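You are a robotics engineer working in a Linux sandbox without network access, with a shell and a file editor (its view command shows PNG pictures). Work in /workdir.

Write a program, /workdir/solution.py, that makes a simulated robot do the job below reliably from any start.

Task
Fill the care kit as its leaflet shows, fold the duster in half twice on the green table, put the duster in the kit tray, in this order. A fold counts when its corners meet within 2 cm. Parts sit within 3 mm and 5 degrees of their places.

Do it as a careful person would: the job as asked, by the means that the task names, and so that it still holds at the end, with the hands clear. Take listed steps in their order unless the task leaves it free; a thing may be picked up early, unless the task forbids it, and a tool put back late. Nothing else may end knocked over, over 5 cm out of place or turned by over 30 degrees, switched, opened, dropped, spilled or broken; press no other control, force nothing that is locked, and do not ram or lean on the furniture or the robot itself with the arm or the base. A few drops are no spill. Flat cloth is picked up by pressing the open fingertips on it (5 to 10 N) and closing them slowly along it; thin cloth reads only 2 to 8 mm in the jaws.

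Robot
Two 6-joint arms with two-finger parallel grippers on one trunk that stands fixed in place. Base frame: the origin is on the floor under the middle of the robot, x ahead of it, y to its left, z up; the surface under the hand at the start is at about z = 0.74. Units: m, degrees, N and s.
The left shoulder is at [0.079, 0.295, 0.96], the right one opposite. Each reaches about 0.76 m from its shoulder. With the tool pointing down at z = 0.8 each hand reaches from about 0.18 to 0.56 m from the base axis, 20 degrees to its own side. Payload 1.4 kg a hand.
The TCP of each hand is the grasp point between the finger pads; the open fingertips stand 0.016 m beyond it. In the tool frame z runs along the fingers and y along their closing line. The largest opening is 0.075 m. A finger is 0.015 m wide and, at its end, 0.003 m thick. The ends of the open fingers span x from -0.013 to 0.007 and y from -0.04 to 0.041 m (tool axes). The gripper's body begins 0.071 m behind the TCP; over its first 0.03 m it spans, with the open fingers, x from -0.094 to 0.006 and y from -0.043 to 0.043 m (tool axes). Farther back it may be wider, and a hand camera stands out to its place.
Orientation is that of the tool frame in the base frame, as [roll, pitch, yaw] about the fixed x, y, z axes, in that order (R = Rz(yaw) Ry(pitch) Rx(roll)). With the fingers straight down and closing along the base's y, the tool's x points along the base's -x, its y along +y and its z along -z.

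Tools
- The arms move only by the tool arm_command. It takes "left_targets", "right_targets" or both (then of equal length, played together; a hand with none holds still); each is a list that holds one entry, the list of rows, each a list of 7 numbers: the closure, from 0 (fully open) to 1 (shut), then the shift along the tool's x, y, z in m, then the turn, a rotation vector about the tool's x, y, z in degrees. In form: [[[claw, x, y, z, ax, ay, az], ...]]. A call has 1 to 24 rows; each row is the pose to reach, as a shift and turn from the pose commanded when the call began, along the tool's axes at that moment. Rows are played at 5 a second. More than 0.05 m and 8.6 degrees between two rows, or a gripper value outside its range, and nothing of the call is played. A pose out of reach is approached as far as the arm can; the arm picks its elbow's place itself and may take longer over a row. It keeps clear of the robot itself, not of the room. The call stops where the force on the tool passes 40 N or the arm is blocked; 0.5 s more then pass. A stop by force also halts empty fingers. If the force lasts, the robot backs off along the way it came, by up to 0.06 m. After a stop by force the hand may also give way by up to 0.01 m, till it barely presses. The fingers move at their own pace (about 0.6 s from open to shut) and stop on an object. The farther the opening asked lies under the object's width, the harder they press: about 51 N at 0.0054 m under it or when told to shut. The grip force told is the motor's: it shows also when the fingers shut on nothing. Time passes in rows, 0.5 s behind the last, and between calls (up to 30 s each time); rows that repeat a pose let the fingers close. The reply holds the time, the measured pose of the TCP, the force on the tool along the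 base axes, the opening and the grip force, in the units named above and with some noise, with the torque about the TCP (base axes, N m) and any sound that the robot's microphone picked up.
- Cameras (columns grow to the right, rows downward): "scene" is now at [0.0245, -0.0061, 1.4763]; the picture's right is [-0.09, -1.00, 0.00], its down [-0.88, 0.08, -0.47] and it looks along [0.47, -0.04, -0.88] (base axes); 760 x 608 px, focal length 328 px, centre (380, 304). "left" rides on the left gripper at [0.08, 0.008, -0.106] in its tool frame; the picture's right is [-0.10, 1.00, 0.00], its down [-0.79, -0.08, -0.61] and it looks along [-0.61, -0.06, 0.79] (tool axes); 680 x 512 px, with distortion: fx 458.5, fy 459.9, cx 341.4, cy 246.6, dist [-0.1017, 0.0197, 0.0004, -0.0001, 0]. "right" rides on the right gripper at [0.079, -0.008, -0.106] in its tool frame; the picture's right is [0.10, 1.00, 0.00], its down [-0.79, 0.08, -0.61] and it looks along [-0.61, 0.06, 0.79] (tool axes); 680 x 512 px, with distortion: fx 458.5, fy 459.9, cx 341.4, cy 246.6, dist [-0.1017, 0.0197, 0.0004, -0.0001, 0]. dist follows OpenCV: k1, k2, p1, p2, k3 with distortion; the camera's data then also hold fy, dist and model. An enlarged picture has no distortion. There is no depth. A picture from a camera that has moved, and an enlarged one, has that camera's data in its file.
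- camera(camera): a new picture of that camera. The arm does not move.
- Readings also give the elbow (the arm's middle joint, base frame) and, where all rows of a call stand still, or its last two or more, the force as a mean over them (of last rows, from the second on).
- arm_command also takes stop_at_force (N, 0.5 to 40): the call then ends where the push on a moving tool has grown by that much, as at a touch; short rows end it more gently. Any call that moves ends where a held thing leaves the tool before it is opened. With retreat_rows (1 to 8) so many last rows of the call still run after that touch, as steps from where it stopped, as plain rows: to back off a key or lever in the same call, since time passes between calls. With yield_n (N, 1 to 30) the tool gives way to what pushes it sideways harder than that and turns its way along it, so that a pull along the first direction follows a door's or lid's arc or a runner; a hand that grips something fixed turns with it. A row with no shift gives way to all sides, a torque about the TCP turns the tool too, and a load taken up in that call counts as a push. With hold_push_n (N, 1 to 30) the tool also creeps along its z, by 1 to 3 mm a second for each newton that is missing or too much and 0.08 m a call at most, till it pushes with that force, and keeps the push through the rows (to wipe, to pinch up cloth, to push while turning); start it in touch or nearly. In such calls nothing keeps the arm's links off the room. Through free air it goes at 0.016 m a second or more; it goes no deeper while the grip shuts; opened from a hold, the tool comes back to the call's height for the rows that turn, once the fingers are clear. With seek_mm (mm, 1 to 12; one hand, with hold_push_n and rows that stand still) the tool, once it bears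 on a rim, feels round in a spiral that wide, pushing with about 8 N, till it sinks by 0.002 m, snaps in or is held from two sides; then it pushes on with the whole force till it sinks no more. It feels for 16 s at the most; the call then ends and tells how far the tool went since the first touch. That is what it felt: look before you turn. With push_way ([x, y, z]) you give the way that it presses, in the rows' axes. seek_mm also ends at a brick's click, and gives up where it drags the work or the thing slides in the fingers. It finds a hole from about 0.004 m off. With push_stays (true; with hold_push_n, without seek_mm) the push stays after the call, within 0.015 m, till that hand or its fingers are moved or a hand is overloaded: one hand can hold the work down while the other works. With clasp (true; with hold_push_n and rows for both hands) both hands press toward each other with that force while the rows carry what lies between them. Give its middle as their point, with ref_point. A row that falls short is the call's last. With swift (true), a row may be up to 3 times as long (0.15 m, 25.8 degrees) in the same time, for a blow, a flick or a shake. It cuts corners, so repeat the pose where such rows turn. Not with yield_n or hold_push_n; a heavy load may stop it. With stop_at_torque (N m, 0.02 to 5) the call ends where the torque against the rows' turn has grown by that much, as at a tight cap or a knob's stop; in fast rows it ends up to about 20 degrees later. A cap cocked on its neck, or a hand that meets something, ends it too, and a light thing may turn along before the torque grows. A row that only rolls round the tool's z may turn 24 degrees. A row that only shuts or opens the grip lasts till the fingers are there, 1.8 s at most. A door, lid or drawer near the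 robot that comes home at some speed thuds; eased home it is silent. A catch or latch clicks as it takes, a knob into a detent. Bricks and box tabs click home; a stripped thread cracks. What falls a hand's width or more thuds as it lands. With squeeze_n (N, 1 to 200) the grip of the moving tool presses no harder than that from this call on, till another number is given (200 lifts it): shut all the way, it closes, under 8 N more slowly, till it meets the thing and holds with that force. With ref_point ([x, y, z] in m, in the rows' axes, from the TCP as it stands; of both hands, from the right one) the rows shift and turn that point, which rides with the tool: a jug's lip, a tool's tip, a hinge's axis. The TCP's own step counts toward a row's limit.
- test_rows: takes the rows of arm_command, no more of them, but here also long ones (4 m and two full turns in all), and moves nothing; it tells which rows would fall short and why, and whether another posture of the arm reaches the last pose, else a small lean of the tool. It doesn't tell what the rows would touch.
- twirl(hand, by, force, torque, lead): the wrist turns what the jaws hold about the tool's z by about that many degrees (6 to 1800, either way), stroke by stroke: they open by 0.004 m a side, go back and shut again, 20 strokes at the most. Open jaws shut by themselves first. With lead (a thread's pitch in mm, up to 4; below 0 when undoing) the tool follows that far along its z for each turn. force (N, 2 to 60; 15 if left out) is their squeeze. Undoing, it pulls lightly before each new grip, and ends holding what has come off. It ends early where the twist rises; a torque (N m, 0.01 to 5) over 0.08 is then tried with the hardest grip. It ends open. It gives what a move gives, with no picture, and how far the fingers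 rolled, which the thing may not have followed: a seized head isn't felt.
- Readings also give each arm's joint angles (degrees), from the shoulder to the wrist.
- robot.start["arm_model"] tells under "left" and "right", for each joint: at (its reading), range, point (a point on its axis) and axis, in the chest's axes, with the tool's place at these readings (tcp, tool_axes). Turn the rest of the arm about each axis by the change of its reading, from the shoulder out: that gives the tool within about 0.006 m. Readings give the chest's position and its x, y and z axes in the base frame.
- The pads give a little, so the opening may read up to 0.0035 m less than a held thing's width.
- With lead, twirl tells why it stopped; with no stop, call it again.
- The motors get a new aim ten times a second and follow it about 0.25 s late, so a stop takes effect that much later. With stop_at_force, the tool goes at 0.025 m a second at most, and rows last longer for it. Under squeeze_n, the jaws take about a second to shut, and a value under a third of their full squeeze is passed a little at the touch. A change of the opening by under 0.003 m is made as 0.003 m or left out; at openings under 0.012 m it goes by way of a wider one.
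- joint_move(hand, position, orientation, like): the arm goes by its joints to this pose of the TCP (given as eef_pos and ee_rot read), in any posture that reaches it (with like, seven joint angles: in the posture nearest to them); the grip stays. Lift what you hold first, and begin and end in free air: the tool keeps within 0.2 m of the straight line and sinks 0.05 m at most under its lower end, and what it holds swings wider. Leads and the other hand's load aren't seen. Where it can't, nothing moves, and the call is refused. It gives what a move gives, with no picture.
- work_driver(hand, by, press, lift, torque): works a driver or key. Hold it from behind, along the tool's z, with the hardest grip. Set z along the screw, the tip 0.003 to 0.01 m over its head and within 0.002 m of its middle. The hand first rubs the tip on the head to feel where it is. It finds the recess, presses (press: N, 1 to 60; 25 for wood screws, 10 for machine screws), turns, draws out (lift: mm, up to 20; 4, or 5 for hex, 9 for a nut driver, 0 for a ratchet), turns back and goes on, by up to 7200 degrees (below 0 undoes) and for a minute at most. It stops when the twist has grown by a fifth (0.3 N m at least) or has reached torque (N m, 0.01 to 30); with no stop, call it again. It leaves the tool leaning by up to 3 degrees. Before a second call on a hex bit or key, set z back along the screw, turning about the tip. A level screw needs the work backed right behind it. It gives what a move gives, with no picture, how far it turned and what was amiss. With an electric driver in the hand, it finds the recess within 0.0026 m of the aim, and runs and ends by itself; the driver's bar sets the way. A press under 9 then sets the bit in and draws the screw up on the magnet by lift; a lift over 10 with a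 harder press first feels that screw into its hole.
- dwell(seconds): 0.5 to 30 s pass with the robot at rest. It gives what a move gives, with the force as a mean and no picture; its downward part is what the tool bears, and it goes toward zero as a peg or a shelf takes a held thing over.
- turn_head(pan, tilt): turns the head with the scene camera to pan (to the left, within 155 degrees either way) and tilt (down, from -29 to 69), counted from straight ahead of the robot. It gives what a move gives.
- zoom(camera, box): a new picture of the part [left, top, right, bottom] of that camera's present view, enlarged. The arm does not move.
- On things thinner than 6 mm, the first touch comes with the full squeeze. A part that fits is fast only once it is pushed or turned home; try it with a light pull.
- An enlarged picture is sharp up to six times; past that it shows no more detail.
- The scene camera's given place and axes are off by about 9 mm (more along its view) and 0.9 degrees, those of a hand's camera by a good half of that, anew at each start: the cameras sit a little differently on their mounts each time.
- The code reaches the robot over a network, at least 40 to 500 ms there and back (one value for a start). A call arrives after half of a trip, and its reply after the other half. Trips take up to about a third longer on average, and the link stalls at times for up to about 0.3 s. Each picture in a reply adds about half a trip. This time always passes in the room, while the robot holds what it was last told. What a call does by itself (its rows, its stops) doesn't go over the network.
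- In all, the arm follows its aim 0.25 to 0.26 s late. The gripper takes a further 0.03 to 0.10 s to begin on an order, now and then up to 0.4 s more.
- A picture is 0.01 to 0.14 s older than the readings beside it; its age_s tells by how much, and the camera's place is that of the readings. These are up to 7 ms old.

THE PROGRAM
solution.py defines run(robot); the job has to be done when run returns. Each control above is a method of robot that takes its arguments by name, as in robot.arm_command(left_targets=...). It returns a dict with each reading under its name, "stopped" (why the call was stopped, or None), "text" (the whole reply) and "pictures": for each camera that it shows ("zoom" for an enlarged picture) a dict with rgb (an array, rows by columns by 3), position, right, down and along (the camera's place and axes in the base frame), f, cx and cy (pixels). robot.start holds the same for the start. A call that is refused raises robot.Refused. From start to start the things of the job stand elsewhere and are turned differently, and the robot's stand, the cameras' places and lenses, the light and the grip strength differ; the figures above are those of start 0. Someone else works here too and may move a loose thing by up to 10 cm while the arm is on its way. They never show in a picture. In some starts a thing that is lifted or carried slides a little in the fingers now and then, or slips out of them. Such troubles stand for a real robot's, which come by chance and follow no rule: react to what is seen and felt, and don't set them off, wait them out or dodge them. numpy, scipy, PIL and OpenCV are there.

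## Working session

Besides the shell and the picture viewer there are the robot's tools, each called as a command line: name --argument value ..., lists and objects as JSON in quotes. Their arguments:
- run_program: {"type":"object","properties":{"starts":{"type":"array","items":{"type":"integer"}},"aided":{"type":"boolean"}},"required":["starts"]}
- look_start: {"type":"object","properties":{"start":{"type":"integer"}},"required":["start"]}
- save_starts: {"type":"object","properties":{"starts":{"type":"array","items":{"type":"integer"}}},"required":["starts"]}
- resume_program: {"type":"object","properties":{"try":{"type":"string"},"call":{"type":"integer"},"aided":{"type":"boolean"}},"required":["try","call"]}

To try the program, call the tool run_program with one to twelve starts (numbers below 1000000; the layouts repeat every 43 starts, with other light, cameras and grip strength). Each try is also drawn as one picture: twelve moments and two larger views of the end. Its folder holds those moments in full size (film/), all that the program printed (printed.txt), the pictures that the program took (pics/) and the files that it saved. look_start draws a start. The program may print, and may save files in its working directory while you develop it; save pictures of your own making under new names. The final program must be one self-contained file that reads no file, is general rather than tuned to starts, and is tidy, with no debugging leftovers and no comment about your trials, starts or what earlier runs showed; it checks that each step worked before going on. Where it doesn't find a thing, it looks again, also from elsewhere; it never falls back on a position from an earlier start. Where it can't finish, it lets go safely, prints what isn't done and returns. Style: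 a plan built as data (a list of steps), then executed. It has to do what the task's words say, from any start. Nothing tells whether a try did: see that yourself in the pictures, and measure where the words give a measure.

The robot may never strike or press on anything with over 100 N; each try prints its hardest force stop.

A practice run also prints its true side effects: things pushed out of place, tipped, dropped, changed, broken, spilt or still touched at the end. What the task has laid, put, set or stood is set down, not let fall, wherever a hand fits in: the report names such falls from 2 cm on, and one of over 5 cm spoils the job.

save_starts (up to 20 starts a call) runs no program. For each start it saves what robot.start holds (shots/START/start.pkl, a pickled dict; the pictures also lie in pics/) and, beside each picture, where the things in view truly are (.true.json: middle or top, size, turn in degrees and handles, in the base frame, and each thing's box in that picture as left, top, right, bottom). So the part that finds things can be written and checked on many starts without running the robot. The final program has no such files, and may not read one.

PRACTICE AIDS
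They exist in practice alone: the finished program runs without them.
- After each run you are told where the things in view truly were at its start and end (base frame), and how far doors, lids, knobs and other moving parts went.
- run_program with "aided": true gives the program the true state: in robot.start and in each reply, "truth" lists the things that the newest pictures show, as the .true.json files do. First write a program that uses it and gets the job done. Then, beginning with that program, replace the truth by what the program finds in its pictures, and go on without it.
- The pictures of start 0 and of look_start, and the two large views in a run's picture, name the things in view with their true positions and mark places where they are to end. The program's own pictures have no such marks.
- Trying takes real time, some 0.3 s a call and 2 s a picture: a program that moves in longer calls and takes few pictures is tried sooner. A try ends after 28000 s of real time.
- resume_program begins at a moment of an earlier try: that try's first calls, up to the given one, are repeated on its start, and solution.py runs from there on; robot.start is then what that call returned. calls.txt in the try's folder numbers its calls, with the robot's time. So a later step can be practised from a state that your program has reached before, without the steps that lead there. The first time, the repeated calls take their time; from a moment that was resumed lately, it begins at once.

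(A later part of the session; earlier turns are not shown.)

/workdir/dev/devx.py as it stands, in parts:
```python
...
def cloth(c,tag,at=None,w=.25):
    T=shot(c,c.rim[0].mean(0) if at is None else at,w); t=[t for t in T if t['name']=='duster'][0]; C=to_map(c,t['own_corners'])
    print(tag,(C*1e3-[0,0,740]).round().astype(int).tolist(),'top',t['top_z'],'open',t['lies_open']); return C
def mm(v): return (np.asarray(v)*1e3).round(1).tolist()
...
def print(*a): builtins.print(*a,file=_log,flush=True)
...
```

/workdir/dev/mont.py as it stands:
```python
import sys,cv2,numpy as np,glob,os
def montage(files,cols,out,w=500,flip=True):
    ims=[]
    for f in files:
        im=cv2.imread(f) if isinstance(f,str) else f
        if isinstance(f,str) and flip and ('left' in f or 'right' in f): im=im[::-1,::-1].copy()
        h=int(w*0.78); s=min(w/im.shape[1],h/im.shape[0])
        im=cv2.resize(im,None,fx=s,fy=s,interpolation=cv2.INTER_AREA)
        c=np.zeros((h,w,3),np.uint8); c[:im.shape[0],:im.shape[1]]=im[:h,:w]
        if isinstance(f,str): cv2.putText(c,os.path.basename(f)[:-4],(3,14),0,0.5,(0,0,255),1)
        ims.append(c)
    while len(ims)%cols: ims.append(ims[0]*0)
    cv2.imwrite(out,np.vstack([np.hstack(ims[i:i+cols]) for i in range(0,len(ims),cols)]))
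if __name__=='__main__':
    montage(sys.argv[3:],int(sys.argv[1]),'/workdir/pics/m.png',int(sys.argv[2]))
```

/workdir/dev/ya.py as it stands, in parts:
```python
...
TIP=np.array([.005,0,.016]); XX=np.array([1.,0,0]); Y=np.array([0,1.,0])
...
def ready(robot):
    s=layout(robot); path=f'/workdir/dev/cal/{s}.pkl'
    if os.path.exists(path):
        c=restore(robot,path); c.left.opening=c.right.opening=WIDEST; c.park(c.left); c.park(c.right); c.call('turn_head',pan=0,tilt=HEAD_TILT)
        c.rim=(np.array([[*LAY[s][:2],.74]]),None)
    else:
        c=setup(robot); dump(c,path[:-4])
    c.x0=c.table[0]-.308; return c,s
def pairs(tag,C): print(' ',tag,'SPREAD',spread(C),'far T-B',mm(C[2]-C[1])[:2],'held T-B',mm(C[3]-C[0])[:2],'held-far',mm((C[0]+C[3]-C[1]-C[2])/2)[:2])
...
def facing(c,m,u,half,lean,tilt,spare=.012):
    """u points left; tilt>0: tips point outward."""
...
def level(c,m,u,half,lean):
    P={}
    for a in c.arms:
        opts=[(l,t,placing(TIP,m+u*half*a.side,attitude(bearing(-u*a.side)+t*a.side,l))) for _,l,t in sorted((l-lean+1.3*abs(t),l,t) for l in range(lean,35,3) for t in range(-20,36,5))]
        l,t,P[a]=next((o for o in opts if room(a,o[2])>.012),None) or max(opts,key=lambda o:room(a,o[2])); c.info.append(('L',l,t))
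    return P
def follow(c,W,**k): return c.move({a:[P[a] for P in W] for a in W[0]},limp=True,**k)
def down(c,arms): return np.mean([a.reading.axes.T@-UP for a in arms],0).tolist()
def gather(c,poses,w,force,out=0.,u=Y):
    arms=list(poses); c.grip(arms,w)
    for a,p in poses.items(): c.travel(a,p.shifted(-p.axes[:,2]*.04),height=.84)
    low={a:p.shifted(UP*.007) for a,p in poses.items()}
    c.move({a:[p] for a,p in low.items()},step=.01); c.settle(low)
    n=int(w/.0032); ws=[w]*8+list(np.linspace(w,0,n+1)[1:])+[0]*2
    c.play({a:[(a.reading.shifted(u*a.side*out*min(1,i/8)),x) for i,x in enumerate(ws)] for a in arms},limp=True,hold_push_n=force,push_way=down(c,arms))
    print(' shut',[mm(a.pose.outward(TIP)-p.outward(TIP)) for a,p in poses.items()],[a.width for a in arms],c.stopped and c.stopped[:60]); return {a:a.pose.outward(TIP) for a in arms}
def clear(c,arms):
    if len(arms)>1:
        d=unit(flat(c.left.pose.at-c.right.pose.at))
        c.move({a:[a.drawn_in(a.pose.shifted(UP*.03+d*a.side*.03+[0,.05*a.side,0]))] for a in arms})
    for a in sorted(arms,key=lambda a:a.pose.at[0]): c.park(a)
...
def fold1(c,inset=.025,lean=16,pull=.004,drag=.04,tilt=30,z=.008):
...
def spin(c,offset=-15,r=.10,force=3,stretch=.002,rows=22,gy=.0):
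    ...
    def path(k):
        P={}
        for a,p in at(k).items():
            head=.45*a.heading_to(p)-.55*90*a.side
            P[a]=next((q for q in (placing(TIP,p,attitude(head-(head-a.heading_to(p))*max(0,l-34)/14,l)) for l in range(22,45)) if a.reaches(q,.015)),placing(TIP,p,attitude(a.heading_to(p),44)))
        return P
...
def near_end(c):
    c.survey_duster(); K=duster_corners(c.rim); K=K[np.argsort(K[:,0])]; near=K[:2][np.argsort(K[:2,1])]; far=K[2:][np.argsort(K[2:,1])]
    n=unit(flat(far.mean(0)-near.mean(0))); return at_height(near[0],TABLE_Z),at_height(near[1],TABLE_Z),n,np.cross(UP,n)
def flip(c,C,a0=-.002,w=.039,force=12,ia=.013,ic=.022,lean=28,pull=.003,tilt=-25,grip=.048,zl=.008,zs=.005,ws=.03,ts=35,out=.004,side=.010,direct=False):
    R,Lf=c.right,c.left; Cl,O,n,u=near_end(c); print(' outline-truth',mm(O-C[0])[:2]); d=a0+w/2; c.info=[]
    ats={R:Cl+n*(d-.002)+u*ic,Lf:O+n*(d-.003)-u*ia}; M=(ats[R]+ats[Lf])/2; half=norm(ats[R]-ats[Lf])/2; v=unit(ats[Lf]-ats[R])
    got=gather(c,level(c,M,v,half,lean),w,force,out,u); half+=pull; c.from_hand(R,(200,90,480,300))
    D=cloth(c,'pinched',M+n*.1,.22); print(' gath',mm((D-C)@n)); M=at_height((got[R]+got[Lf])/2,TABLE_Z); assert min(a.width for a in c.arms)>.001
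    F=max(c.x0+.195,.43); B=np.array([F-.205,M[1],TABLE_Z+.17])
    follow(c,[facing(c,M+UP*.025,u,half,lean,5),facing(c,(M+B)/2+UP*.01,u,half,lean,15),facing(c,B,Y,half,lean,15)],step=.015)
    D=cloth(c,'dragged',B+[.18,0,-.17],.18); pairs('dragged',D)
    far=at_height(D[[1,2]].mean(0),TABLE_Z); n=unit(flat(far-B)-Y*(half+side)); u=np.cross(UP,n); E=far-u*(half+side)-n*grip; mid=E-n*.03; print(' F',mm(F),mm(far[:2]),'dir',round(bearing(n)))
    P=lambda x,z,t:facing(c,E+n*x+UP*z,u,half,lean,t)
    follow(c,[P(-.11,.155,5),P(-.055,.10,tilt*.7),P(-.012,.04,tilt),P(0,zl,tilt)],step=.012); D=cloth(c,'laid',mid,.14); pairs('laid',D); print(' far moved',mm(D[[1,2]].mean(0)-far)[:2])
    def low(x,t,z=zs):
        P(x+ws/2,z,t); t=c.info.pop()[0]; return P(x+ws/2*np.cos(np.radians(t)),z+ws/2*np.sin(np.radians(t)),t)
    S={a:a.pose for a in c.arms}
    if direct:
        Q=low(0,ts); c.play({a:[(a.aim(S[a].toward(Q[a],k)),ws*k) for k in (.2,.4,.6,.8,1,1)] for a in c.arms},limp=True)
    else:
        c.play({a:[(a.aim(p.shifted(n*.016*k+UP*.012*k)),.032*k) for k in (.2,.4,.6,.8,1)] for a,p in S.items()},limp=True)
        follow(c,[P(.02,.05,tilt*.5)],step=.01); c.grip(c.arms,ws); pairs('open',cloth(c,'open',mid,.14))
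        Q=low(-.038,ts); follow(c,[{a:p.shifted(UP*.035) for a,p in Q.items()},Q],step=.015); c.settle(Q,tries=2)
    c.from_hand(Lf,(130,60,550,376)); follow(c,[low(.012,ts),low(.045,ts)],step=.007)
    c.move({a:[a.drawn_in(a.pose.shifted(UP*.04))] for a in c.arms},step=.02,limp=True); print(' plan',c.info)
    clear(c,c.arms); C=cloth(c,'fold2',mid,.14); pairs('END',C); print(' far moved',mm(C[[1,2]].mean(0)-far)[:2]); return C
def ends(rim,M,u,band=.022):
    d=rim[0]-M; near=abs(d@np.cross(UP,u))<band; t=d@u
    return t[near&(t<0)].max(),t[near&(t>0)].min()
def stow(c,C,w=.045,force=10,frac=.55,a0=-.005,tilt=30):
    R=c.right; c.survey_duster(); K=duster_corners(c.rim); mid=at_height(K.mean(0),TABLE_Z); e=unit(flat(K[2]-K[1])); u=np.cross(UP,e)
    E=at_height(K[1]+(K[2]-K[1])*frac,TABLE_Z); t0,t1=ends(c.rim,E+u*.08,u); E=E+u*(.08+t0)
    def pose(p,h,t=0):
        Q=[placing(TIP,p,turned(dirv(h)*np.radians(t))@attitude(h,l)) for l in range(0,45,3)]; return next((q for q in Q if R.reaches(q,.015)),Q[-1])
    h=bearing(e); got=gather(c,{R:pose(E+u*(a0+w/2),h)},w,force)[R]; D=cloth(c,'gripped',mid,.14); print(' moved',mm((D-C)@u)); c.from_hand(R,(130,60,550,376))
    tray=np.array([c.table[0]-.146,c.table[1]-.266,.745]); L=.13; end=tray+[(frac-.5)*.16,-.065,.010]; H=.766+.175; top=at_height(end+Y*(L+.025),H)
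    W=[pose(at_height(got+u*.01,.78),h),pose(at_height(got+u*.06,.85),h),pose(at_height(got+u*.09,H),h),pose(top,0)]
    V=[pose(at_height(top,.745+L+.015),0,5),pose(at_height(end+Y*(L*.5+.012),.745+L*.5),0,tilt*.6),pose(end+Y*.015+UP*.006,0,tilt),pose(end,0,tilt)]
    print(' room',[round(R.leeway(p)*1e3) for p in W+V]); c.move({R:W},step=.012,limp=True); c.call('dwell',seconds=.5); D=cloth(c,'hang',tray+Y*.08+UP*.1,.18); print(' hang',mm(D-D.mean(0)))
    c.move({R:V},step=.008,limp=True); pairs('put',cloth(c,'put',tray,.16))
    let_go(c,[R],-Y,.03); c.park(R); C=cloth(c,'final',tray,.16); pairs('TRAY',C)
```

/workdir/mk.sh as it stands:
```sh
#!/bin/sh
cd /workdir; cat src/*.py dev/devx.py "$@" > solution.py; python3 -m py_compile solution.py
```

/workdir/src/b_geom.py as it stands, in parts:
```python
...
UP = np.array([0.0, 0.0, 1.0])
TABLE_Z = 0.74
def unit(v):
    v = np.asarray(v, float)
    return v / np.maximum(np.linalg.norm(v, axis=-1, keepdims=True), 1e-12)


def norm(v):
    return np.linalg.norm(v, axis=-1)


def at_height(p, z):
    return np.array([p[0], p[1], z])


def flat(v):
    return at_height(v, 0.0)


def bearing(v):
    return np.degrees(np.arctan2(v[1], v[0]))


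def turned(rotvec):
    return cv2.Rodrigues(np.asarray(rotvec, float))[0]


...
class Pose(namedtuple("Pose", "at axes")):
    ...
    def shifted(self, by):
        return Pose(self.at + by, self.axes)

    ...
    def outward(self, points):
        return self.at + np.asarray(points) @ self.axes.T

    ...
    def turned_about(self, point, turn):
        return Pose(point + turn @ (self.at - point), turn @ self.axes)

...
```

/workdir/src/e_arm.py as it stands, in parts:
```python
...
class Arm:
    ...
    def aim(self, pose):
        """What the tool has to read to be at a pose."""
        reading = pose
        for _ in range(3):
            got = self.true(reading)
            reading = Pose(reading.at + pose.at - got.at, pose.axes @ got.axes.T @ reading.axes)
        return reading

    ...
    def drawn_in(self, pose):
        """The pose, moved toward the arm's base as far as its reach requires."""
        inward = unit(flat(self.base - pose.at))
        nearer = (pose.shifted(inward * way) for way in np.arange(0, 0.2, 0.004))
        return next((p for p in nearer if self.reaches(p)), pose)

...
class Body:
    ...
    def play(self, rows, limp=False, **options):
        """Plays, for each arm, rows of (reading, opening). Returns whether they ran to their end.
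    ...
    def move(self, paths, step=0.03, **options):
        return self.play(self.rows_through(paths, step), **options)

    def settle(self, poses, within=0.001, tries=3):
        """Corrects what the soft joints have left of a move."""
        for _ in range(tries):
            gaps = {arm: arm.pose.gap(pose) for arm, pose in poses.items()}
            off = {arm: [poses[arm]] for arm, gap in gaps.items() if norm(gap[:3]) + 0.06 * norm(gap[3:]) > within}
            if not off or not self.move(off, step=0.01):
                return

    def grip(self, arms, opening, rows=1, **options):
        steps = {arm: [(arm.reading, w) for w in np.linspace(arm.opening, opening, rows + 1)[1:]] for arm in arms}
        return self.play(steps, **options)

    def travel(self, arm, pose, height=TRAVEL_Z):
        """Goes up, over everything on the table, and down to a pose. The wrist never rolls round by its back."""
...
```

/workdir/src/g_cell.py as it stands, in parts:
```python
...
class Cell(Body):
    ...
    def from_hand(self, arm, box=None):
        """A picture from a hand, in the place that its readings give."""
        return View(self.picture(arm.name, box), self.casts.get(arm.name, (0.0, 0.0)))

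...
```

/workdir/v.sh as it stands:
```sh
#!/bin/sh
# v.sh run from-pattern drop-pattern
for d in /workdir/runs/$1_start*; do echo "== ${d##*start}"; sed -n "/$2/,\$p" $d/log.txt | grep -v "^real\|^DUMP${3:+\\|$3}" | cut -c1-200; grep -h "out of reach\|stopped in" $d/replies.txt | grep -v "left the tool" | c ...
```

```bash
cd /workdir && ./v.sh 038 'start' '^dragged\|^laid\|^put\|^hang\|^gripped\|^pinched\|^swept\|^open\|^start\|^fold1\|spinplan\|spun\|^final\|outline'
```

```text
== 0
 shut [[3.5, -0.8, 0.8], [1.3, 1.9, -1.8]] [0.002, 0.002] None
 plan [('L', 16, 0), ('L', 16, 0), (0, 34), (12, 20), (18, 93), (30, 58), (30, 51)]
GAPS [-1.8, -9.0] [-1.0, -2.0]
turned [[261, 87, 1], [582, 63, 1], [587, 63, 2], [268, 83, 2]] top 0.758 open 0.52
GAPS [7.1, -3.9] [5.0, 0.1] angle -4 len 322.3
VAR {} {}
 shut [[5.4, -6.4, 1.1], [1.9, 3.8, -0.5]] [0.002, 0.0025] None
 gath [20.9, -14.0, -21.6, 15.9]
  dragged SPREAD 258.4 far T-B [-2.1, 5.0] held T-B [-1.7, -15.0] held-far [-174.2, 10.0]
 F 430.0 [393.0, 58.6] dir -9
  laid SPREAD 49.7 far T-B [-3.1, 4.9] held T-B [0.3, -15.0] held-far [-39.4, -3.7]
 far moved [-0.5, -1.0]
  open SPREAD 82.3 far T-B [-2.1, 5.0] held T-B [13.9, 4.2] held-far [-73.9, -7.8]
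 plan [('L', 28, 0), ('L', 28, 0), (5, 35), (15, 39), (15, 112), (5, 99), (-18, 65), (-25, 51), (-25, 48), (-12, 74), (29, 13), (35, 43), (35, 43)]
fold2 [[332, 21, 5], [397, 61, 1], [393, 65, 1], [357, 36, 12]] top 0.774 open 0.24
  END SPREAD 76.8 far T-B [-4.1, 3.9] held T-B [25.7, 15.4] held-far [-50.4, -34.4]
 far moved [1.9, 4.5]
 shut [[-1.7, 1.2, -1.8]] [0.0032] None
 moved [-4.1, -9.1, -10.0, -15.6]
 room [77, 47, 21, 30, 57, 90, 88, 86]
 hang [[-1.6, 18.0, 81.0], [-18.4, 7.7, -59.0], [-23.4, 8.6, -59.0], [43.3, -34.3, 37.0]]
  put SPREAD 134.3 far T-B [-4.9, -4.1] held T-B [45.8, 10.8] held-far [56.4, -112.1]
  TRAY SPREAD 137.8 far T-B [-4.9, -6.1] held T-B [45.9, 4.8] held-far [63.3, -107.9]
== 10
 shut [[1.9, -0.4, -0.9], [0.0, 1.0, -1.0]] [0.0019, 0.0019] None
 plan [('L', 16, 0), ('L', 16, 0), (9, 17), (18, 19), (18, 83), (30, 41), (30, 22)]
GAPS [-3.0, -6.0] [1.0, -5.0]
turned [[295, 112, 1], [615, 95, 1], [620, 96, 2], [299, 107, 2]] top 0.756 open 0.51
GAPS [3.0, -5.0] [5.0, 1.0] angle -2 len 319.6
VAR {} {'w': 0.055}
 shut [[2.0, -3.2, -1.9], [4.7, 4.7, -1.3]] [0.0048, 0.0022] None
 gath [16.1, -9.9, -12.9, 13.1]
  dragged SPREAD 244.9 far T-B [1.0, 2.0] held T-B [-1.0, -3.0] held-far [-179.0, 3.3]
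 F 467.1 [438.0, 104.0] dir -3
  laid SPREAD 55.8 far T-B [2.0, 2.0] held T-B [3.0, -1.0] held-far [-52.5, 3.2]
 far moved [2.5, -4.0]
  open SPREAD 28.8 far T-B [1.0, 1.0] held T-B [5.0, 3.0] held-far [-14.9, -10.1]
 plan [('L', 28, 0), ('L', 28, 0), (5, 72), (15, 54), (15, 112), (5, 101), (-18, 66), (-25, 51), (-25, 48), (-12, 75), (35, 43), (35, 43), (35, 43)]
fold2 [[441, 91, 12], [442, 99, 1], [443, 101, 2], [443, 92, 13]] top 0.773 open 0.26
  END SPREAD 14.3 far T-B [1.0, 2.0] held T-B [2.0, 1.0] held-far [-0.4, -8.5]
 far moved [4.0, -4.0]
 shut [[-0.6, 1.9, -0.5]] [0.0037] None
 moved [-14.5, -8.8, -8.7, -8.7]
 room [54, 22, 22, 18, 29, 70, 74, 72]
 hang [[5.9, 17.8, 19.2], [0.1, -18.2, -8.8], [1.0, -4.2, -8.8], [-7.0, 4.7, -1.8]]
  put SPREAD 25.2 far T-B [4.0, 2.0] held T-B [-8.1, 7.9] held-far [5.1, -14.0]
  TRAY SPREAD 23.4 far T-B [4.0, 2.0] held T-B [-8.0, 6.9] held-far [5.1, -13.5]
== 14
 shut [[3.2, 1.3, -1.4], [2.3, 5.1, -2.4]] [0.0018, 0.0016] None
 plan [('L', 16, 0), ('L', 25, 0), (18, 22), (21, 22), (18, 84), (30, 58), (30, 42)]
GAPS [-3.0, -6.0] [-1.0, -5.0]
turned [[333, 111, 1], [651, 89, 1], [656, 90, 2], [335, 105, 2]] top 0.757 open 0.52
GAPS [2.0, -6.0] [5.0, 1.0] angle -3 len 318.7
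VAR {} {'w': 0.038}
 shut [[14.1, -4.6, -2.0], [3.6, 7.0, -1.7]] [0.003, 0.0018] None
 gath [31.2, -6.6, -9.5, 29.1]
  dragged SPREAD 252.2 far T-B [1.0, -0.0] held T-B [-1.0, -4.0] held-far [-187.0, 7.1]
 F 501.3 [478.8, 101.5] dir -3
  laid SPREAD 45.2 far T-B [0.0, 0.0] held T-B [2.0, -4.0] held-far [-43.0, 0.0]
 far moved [-3.5, 0.0]
  open SPREAD 21.6 far T-B [0.0, 1.0] held T-B [14.0, -12.0] held-far [4.0, -8.5]
 plan [('L', 28, 0), ('L', 28, 0), (5, 79), (15, 71), (15, 114), (5, 96), (-18, 48), (-25, 22), (-25, 23), (-12, 49), (35, 43), (35, 43), (35, 43)]
fold2 [[478, 99, 10], [475, 99, 1], [476, 100, 2], [486, 85, 14]] top 0.761 open 0.27
  END SPREAD 22.0 far T-B [1.0, 1.0] held T-B [8.0, -14.0] held-far [6.5, -7.5]
 far moved [-3.0, -2.5]
 shut [[-0.3, 0.4, -2.7]] [0.0019] None
 moved [-13.1, -1.0, -1.0, 0.0]
 room [27, 23, 16, 25, 20, 54, 50, 47]
 hang [[92.7, -63.3, 57.5], [-83.2, 63.8, -46.5], [-83.2, 64.8, -45.5], [73.7, -65.3, 34.5]]
  put SPREAD 234.8 far T-B [1.0, -0.0] held T-B [-23.0, 20.0] held-far [180.0, -125.1]
  TRAY SPREAD 234.8 far T-B [1.0, -0.0] held T-B [-23.0, 20.0] held-far [180.0, -125.1]
== 22
 shut [[3.2, -1.1, 2.6], [2.5, 2.0, 0.1]] [0.002, 0.0017] None
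 plan [('L', 16, 0), ('L', 16, 0), (0, 35), (12, 28), (18, 86), (24, 18), (18, 23)]
GAPS [-2.1, -8.0] [2.0, -4.0]
turned [[233, 114, 1], [552, 89, 1], [556, 91, 2], [237, 111, 2]] top 0.757 open 0.51
GAPS [4.0, -3.0] [4.0, 2.0] angle -4 len 319.8
VAR {} {'w': 0.065}
 shut [[6.7, -5.6, 3.4], [7.1, 9.8, -0.2]] [0.0017, 0.0026] None
 gath [21.3, -6.9, -14.3, 19.1]
  dragged SPREAD 268.9 far T-B [-6.8, 13.1] held T-B [-5.2, -18.9] held-far [-185.1, -3.8]
 F 430.0 [406.6, 106.8] dir -3
  laid SPREAD 57.4 far T-B [-6.8, 13.1] held T-B [8.8, -17.1] held-far [-48.1, -4.4]
 far moved [5.0, -1.1]
  open SPREAD 79.6 far T-B [-4.9, 11.1] held T-B [-10.0, 0.1] held-far [-71.6, -11.6]
 plan [('L', 28, 0), ('L', 28, 0), (2, 14), (15, 39), (15, 96), (5, 103), (-18, 80), (-25, 72), (-25, 48), (-12, 93), (35, 17), (35, 43), (35, 43)]
fold2 [[477, 62, 8], [476, 64, 1], [475, 75, 2], [497, 47, 1]] top 0.782 open 0.27
  END SPREAD 36.2 far T-B [-0.9, 11.0] held T-B [20.8, -15.3] held-far [11.8, -15.1]
 far moved [68.6, -36.8]
 shut [[-0.2, 3.5, -0.4]] [0.0086] None
 moved [-24.0, -10.7, -15.2, -14.6]
 room [62, 18, 20, 24, 51, 91, 95, 93]
 hang [[82.7, -23.2, 77.7], [-78.7, 27.7, -62.3], [-87.6, 34.8, -62.3], [83.5, -39.3, 46.7]]
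  put SPREAD 254.1 far T-B [4.1, 6.0] held T-B [0.2, 17.0] held-far [187.1, -162.8]
  TRAY SPREAD 255.6 far T-B [2.1, 12.0] held T-B [0.2, 17.0] held-far [189.1, -158.8]
== 29
 shut [[2.9, 0.7, -2.5], [1.1, 3.0, -2.5]] [0.0018, 0.0018] None
 plan [('L', 16, 0), ('L', 22, 0), (15, 18), (21, 24), (18, 87), (30, 58), (30, 52)]
GAPS [-2.9, -7.0] [-2.9, -6.0]
turned [[343, 85, 1], [664, 75, 1], [669, 73, 1], [347, 81, 2]] top 0.756 open 0.53
GAPS [4.0, -4.0] [5.0, -1.9] angle -2 len 321.3
VAR {'direct': True, 'ts': -15, 'zs': 0.006} {'frac': 0.65}
 shut [[4.3, -1.4, -1.8], [2.1, 1.9, -1.2]] [0.0029, 0.0065] None
 gath [21.1, -9.9, -14.0, 17.0]
  dragged SPREAD 245.1 far T-B [2.0, 0.0] held T-B [-1.0, -2.0] held-far [-179.8, 25.9]
 F 514.7 [487.8, 59.5] dir -8
  laid SPREAD 48.5 far T-B [1.0, -1.0] held T-B [0.0, -2.0] held-far [-45.6, 6.0]
 far moved [-2.5, 0.5]
 plan [('L', 28, 0), ('L', 28, 0), (5, 79), (15, 80), (15, 107), (5, 81), (-18, 19), (-16, 21), (-16, 15), (-12, 18), (-9, 18), (0, 25)]
fold2 [[476, 49, 5], [523, 63, 1], [527, 63, 1], [476, 49, 7]] top 0.77 open 0.25
  END SPREAD 53.0 far T-B [4.0, 0.0] held T-B [0.0, 0.0] held-far [-48.8, -13.6]
 far moved [37.0, 3.4]
 shut [[3.7, 6.6, -2.3]] [0.0039] None
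 moved [-7.7, -14.5, -21.4, -9.4]
 room [20, 21, 18, 20, 23, 17, 16, 25]
 hang [[-29.5, 19.4, -7.7], [-1.6, -56.3, -13.7], [53.7, 8.4, 24.2], [-22.6, 28.5, -2.8]]
  put SPREAD 65.9 far T-B [20.0, -1.8] held T-B [9.0, -3.9] held-far [-42.9, 29.5]
  TRAY SPREAD 65.9 far T-B [20.0, -1.8] held T-B [8.0, -2.9] held-far [-43.4, 30.0]
== 9
 shut [[2.8, 1.1, 0.3], [0.5, 4.2, -1.8]] [0.0019, 0.0019] None
 plan [('L', 16, 0), ('L', 25, 0), (18, 18), (18, 12), (18, 62), (30, 33), (30, 13)]
GAPS [-2.9, -7.0] [-0.9, -5.0]
turned [[315, 180, 1], [631, 164, 1], [636, 163, 2], [317, 176, 2]] top 0.756 open 0.52
GAPS [2.0, -4.0] [5.0, -0.9] angle -3 len 316.6
VAR {'direct': True, 'ts': -15, 'zs': 0.006} {'force': 7}
 shut [[13.8, -2.4, 0.4], [1.1, 6.4, -1.8]] [0.0027, 0.0019] None
 gath [29.1, -5.3, -6.3, 27.1]
  dragged SPREAD 250.7 far T-B [2.0, 0.0] held T-B [0.0, -4.0] held-far [-184.9, -5.3]
 F 482.3 [458.2, 183.0] dir 0
  laid SPREAD 55.6 far T-B [2.0, 0.0] held T-B [2.0, -4.0] held-far [-53.0, -3.7]
 far moved [2.0, -1.0]
 plan [('L', 28, 0), ('L', 28, 0), (5, 79), (15, 56), (15, 94), (5, 84), (-18, 49), (-25, 34), (-25, 27), (-15, 50), (-15, 40), (-12, 23)]
fold2 [[515, 159, 18], [529, 181, 1], [531, 181, 2], [523, 160, 21]] top 0.775 open 0.26
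  END SPREAD 31.6 far T-B [2.0, 0.0] held T-B [8.0, 1.1] held-far [-10.7, -21.6]
 far moved [72.0, -2.1]
 shut [[0.2, 1.1, -1.2]] [0.0027] None
 moved [-20.5, -1.9, -2.9, -7.7]
 room [24, 15, -15, 23, 27, 79, 91, 90]
 hang [[45.3, -46.2, 62.7], [-33.8, 46.8, -59.3], [-31.8, 47.9, -59.3], [20.4, -48.5, 55.7]]
  put SPREAD 267.0 far T-B [3.0, 2.0] held T-B [32.0, -3.6] held-far [156.0, -201.1]
  TRAY SPREAD 264.3 far T-B [2.0, 2.0] held T-B [32.0, -3.6] held-far [156.5, -197.1]
right hand out of reach, approached as far as the arm can: row 18 (row 18: the arm can't take that pose from this posture; short b
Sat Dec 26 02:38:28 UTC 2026
```

```bash
cd /workdir && cat > dev/pick.py <<'E'
import sys,re,os
# pick.py RUN "starts" tags...  -> montage of the head zooms logged with these tags (+N: Nth picture after)
run,starts=sys.argv[1],sys.argv[2].split(); out=[]
for s in starts:
    d=f'/workdir/runs/{run}_start{s}'; idx=dict(l.split()[:2] for l in open(d+'/tags.txt')) if os.path.exists(d+'/tags.txt') else {}
    P=sorted(f for f in os.listdir(d+'/pics') if f.endswith('.png'))
    for t in sys.argv[4:]:
        m=re.match(r'(.*?)([+-]\d+)?$',t); n=idx.get(m[1])
        if n is None: out.append(f'{d}/pics/000_scene.png'); continue
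        k=[i for i,f in enumerate(P) if int(f.split('_')[0])==int(n)][0]; out.append(f'{d}/pics/'+P[min(len(P)-1,k+int(m[2] or 0))])
os.system(f'python3 /workdir/dev/mont.py {len(sys.argv)-4} {sys.argv[3]} '+' '.join(out))
E
python3 - <<'E'
s=open('/workdir/dev/devx.py').read()
s=s.replace("    print(tag,(C*1e3","    open('tags.txt','a').write(f\"{tag.replace(' ','_')} {c.robot.n}\\n\")\n    print(tag,(C*1e3")
open('/workdir/dev/devx.py','w').write(s)
E
F=""; for s in 0 10 14 22; do F="$F $(ls runs/038_start$s/pics/*zoom.png | tail -10 | head -4)"; done; for s in 0 10 14 22; do ls runs/038_start$s/pics/*zoom.png | tail -13 | tr '\n' ' ' | sed 's/runs[^ ]*pics.//g'; echo; done;  python3 dev/mont.py 4 460 $F
```

```text
058_zoom.png 059_zoom.png 061_zoom.png 064_zoom.png 069_zoom.png 074_zoom.png 081_zoom.png 083_zoom.png 092_zoom.png 094_zoom.png 099_zoom.png 103_zoom.png 107_zoom.png 
110_zoom.png 111_zoom.png 113_zoom.png 116_zoom.png 120_zoom.png 123_zoom.png 131_zoom.png 133_zoom.png 143_zoom.png 144_zoom.png 149_zoom.png 152_zoom.png 157_zoom.png 
057_zoom.png 058_zoom.png 060_zoom.png 063_zoom.png 067_zoom.png 072_zoom.png 080_zoom.png 082_zoom.png 093_zoom.png 094_zoom.png 099_zoom.png 103_zoom.png 108_zoom.png 
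057_zoom.png 058_zoom.png 060_zoom.png 063_zoom.png 067_zoom.png 072_zoom.png 080_zoom.png 082_zoom.png 090_zoom.png 091_zoom.png 096_zoom.png 100_zoom.png 105_zoom.png 
```

View /workdir/pics/m.png

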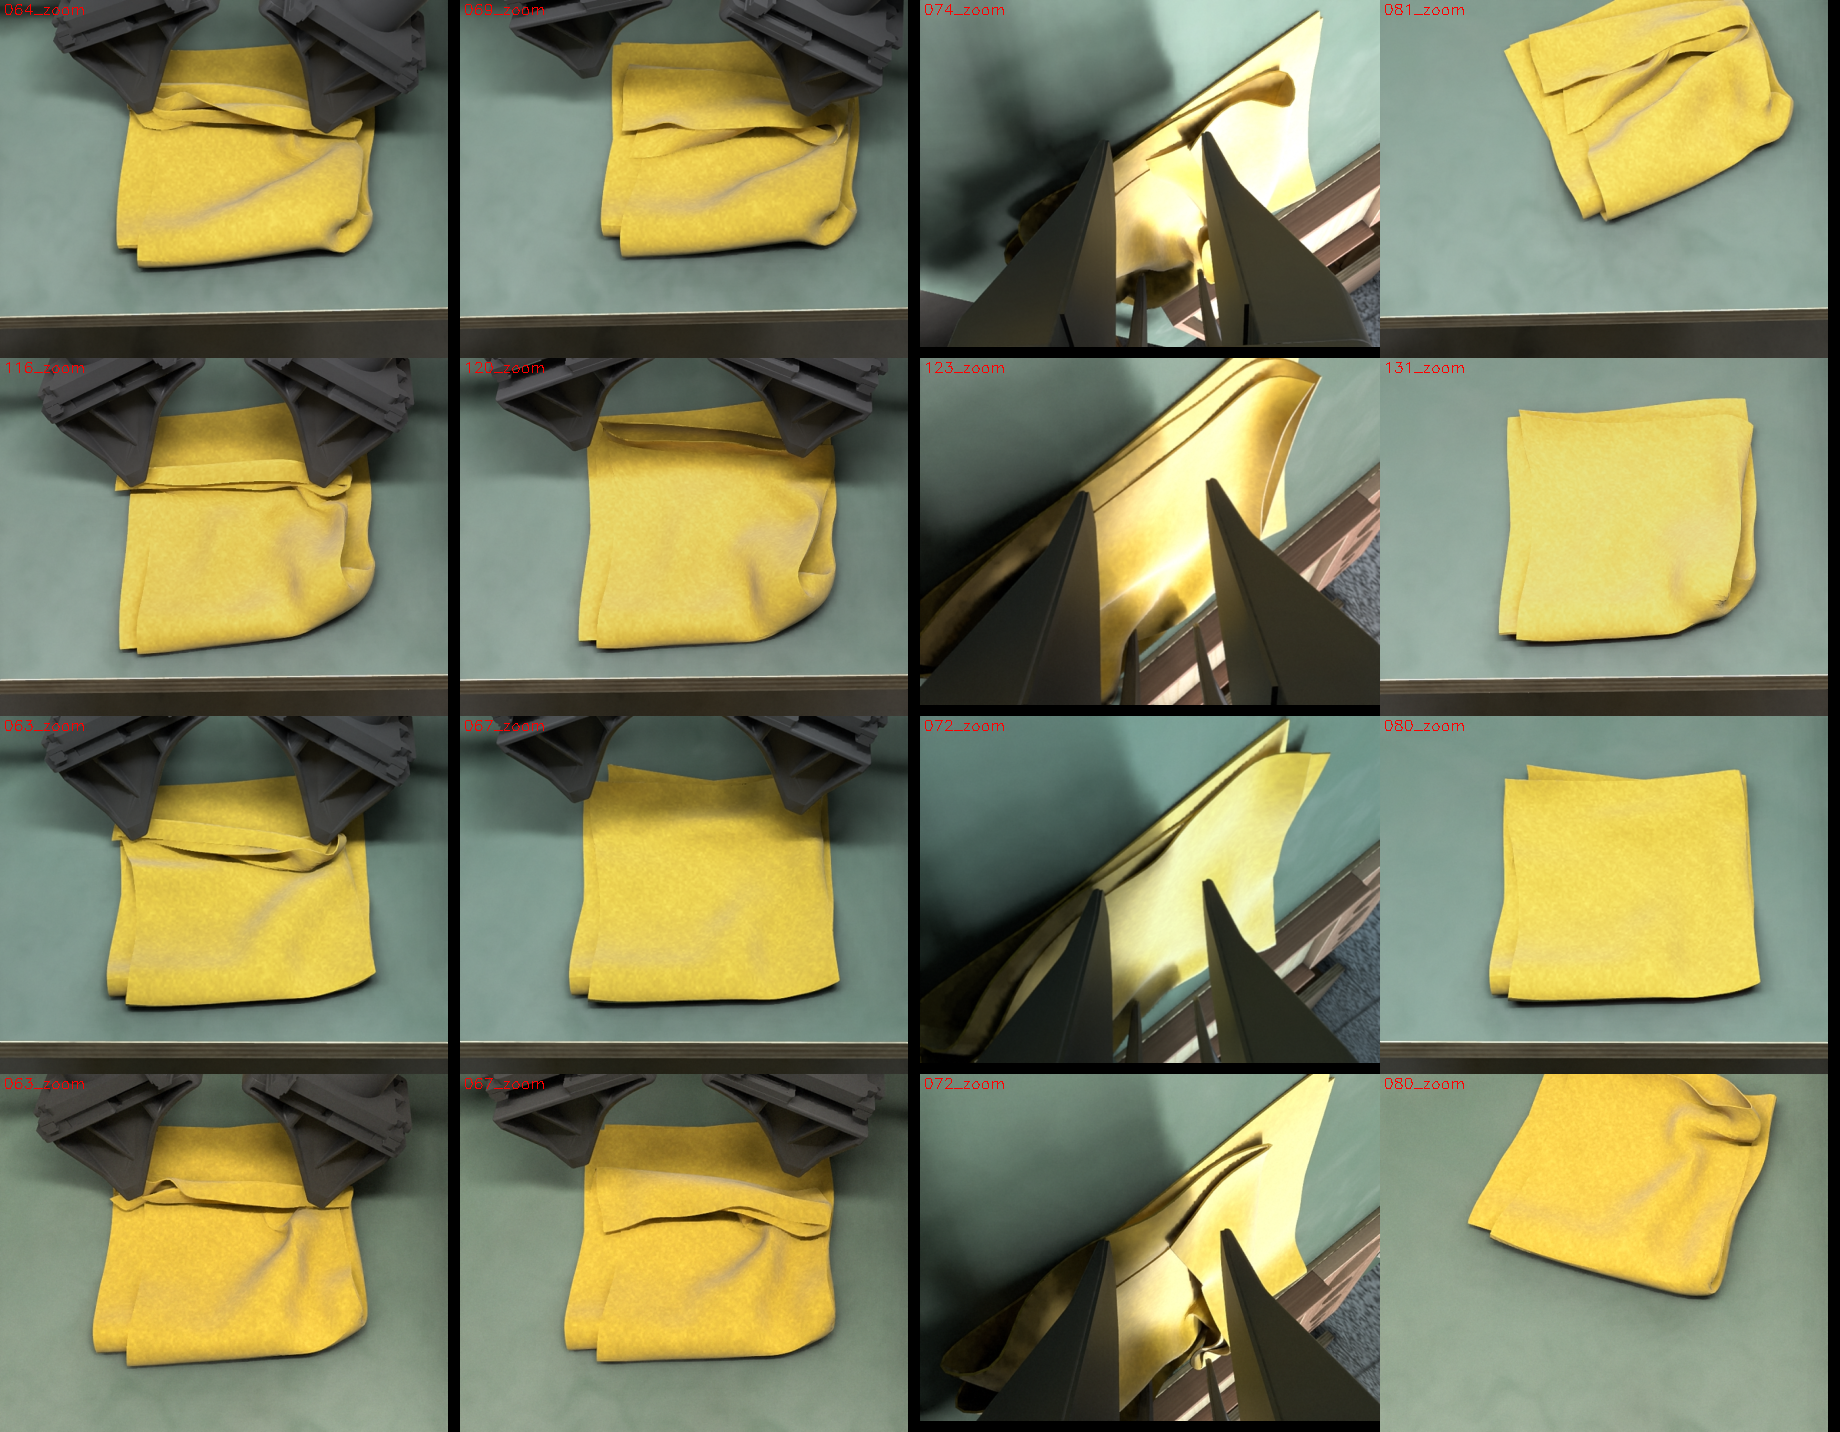

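```bash
cd /workdir && python3 dev/mont.py 4 400 runs/038_start10/pics/{143,144,149,157}_zoom.png runs/038_start14/pics/{093,094,099,108}_zoom.png
```

```text
(no output)
```

View /workdir/pics/m.png

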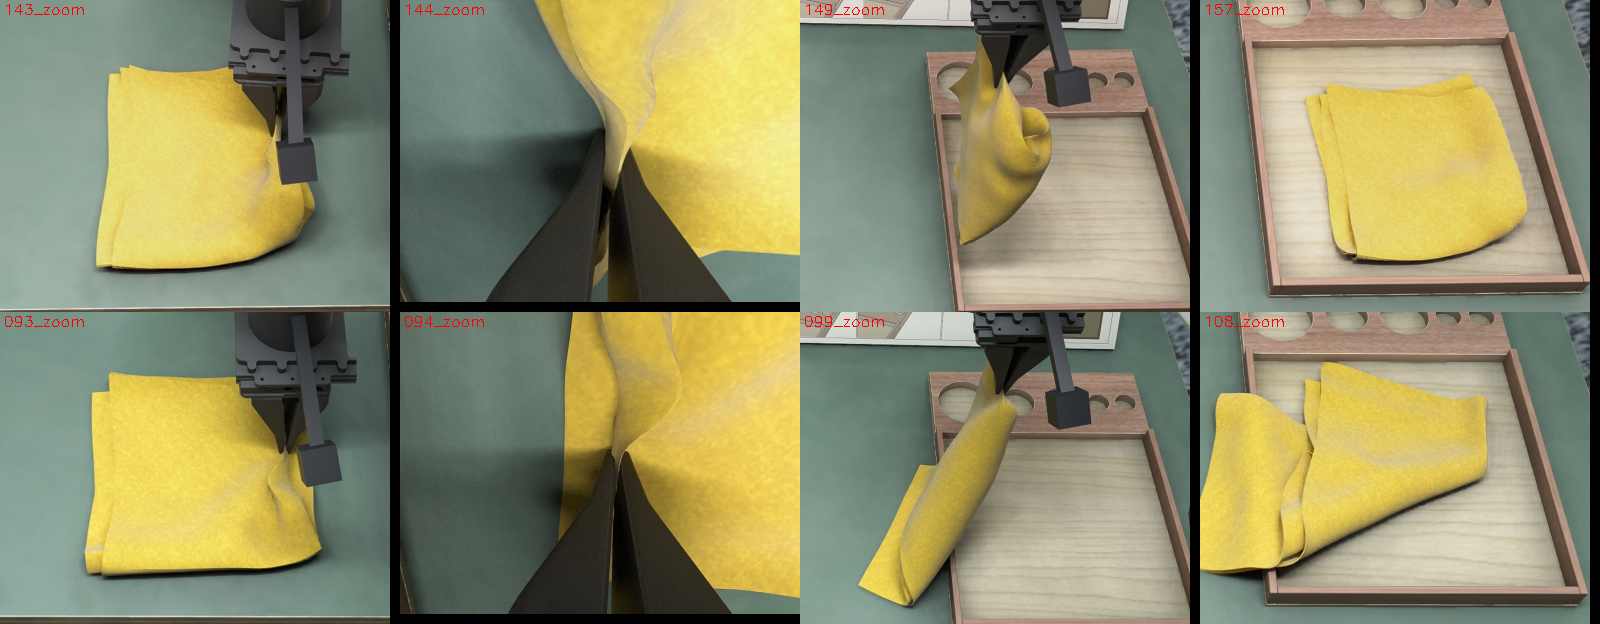

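```bash
cd /workdir && python3 - <<'E'
s=open('dev/ya.py').read()
a=s.index('def gather('); b=s.index('def clear(')
s=s[:a]+'''def gather(c,poses,w,force,out=0.,u=Y,step=0.,inward=XX):
    """step: how much higher the finger on the `inward` side stands."""
    arms=list(poses); c.grip(arms,w); tip=lambda x:np.arcsin(step/max(x,.02)); ax=np.cross(inward,UP)
    poses={a:p.turned_about(p.outward(TIP),turned(ax*tip(w))).shifted(UP*step/2) for a,p in poses.items()}
    for a,p in poses.items(): c.travel(a,p.shifted(-p.axes[:,2]*.04),height=.84)
    low={a:p.shifted(UP*.007) for a,p in poses.items()}
    c.move({a:[p] for a,p in low.items()},step=.01); c.settle(low)
    n=min(14,int(w/.0032)); ws=[w]*8+list(np.linspace(w,0,n+1)[1:])+[0]*2
    c.play({a:[(a.reading.turned_about(a.reading.outward(TIP),turned(ax*(tip(x)-tip(w)))).shifted(u*a.side*out*min(1,i/8)),x) for i,x in enumerate(ws)] for a in arms},limp=True,hold_push_n=force,push_way=down(c,arms))
    print(' shut',[mm(a.pose.outward(TIP)-p.outward(TIP)) for a,p in poses.items()],[a.width for a in arms],c.stopped and c.stopped[:60]); return {a:a.pose.outward(TIP) for a in arms}
def note(c,tag): open('tags.txt','a').write(f"{tag} {c.robot.n}\\n")
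def peek(c,a,tag,box=(170,90,510,345)): c.from_hand(a,box); note(c,tag)
'''+s[b:]
a=s.index('def flip('); b=s.index('def ends(')
s=s[:a]+'''def flip(c,C,a0=-.002,w=.039,force=12,ia=.013,ic=.022,lean=28,pull=.003,tilt=-25,grip=.042,zl=.012,zs=.014,wo=.05,static=1,out=.004,side=.005,step=.0015):
    R,Lf=c.right,c.left; Cl,O,n,u=near_end(c); d=a0+w/2; c.info=[]
    ats={R:Cl+n*(d-.002)+u*ic,Lf:O+n*(d-.003)-u*ia}; M=(ats[R]+ats[Lf])/2; half=norm(ats[R]-ats[Lf])/2; v=unit(ats[Lf]-ats[R])
    got=gather(c,level(c,M,v,half,lean),w,force,out,u,step,n); half+=pull; peek(c,Lf,'jaws')
    D=cloth(c,'pinched',M+n*.1,.22); print(' gath',mm((D-C)@n)); M=at_height((got[R]+got[Lf])/2,TABLE_Z); assert min(a.width for a in c.arms)>.001
    F=max(c.x0+.195,.43); B=np.array([F-.178,M[1],TABLE_Z+.17])
    follow(c,[facing(c,M+UP*.025,u,half,lean,5),facing(c,(M+B)/2+UP*.01,u,half,lean,15),facing(c,B,Y,half,lean,15)],step=.015)
    D=cloth(c,'dragged',B+[.18,0,-.17],.18); pairs('dragged',D)
    far=at_height(D[[1,2]].mean(0),TABLE_Z); n=unit(flat(far-B)-Y*(half+side)); u=np.cross(UP,n); E=far-u*(half+side)-n*grip; mid=E-n*.03; print(' F',mm(F),mm(far[:2]),'dir',round(bearing(n)))
    P=lambda x,z,t:facing(c,E+n*x+UP*z,u,half,lean,t)
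    Q=P(0,zl,tilt); t=c.info[-1][0]; follow(c,[P(-.12,.135,5),P(-.075,.075,tilt*.7),P(-.04,.03,tilt),P(-.015,zl+.004,tilt),Q],step=.012); c.settle(Q,.002,1)
    D=cloth(c,'laid',mid,.14); pairs('laid',D); print(' far moved',mm(D[[1,2]].mean(0)-far)[:2]); peek(c,Lf,'h1')
    cl=n*np.cos(np.radians(t))+UP*np.sin(np.radians(t)); sh=-cl*wo/2*static+UP*(abs(cl[2])*wo/2*(1-abs(static)))
    c.play({a:[(a.aim(p.shifted(sh*k)),wo*k) for k in (.15,.3,.5,.75,1,1,1)] for a,p in Q.items()},limp=True); pairs('open',cloth(c,'open',mid,.14)); peek(c,Lf,'h2')
    x=sh@n-wo/2*cl@n
    def low(x,t):
        P(x+wo/2,zs,t); t=c.info.pop()[0]; return P(x+wo/2*np.cos(np.radians(t)),zs+wo/2*abs(np.sin(np.radians(t))),t)
    follow(c,[low(x+.004,0),low(.01,10),low(.04,15)],step=.008); peek(c,Lf,'h3')
    c.move({a:[a.drawn_in(a.pose.shifted(UP*.04))] for a in c.arms},step=.02,limp=True); print(' plan',c.info)
    clear(c,c.arms); C=cloth(c,'fold2',mid,.14); pairs('END',C); print(' far moved',mm(C[[1,2]].mean(0)-far)[:2]); return C
'''+s[b:]
s=s.replace("def stow(c,C,w=.045,force=10,frac=.55,a0=-.005,tilt=30):","def stow(c,C,w=.05,force=10,frac=.55,a0=-.008,tilt=30,step=.005):").replace("h)},w,force)[R]","h)},w,force,step=step,inward=u)[R]").replace("mm((D-C)@u)); c.from_hand(R,(130,60,550,376))","mm((D-C)@u)); peek(c,R,'edge')")
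open('dev/ya.py','w').write(s)
E
cat > dev/y1.py <<'E'
def experiment(robot):
    c,s=ready(robot); fold1(c); C=spin(c)
    J,K={0:(dict(),dict()),10:(dict(static=0,wo=.06),dict(w=.042)),14:(dict(tilt=0),dict(step=.007)),9:(dict(zl=.02),dict(force=7)),29:(dict(static=-1,wo=.03),dict(frac=.65)),22:(dict(tilt=-15,wo=.035),dict(w=.06))}[s]; print('VAR',J,K)
    C=flip(c,C,**J); stow(c,C,**K)
E
./mk.sh dev/ya.py dev/y1.py; cat > w.sh <<'E'
#!/bin/sh
/workdir/v.sh $1 ${2:-VAR} "^dragged\|^laid\|^put\|^hang\|^gripped\|^pinched\|^swept\|^open\|^start\|^fold1\|spinplan\|spun\|^final\|outline\|  put\| room\| plan\|  dragged${3:+\\|$3}"
E
chmod +x w.sh
```

```text
(no output)
```

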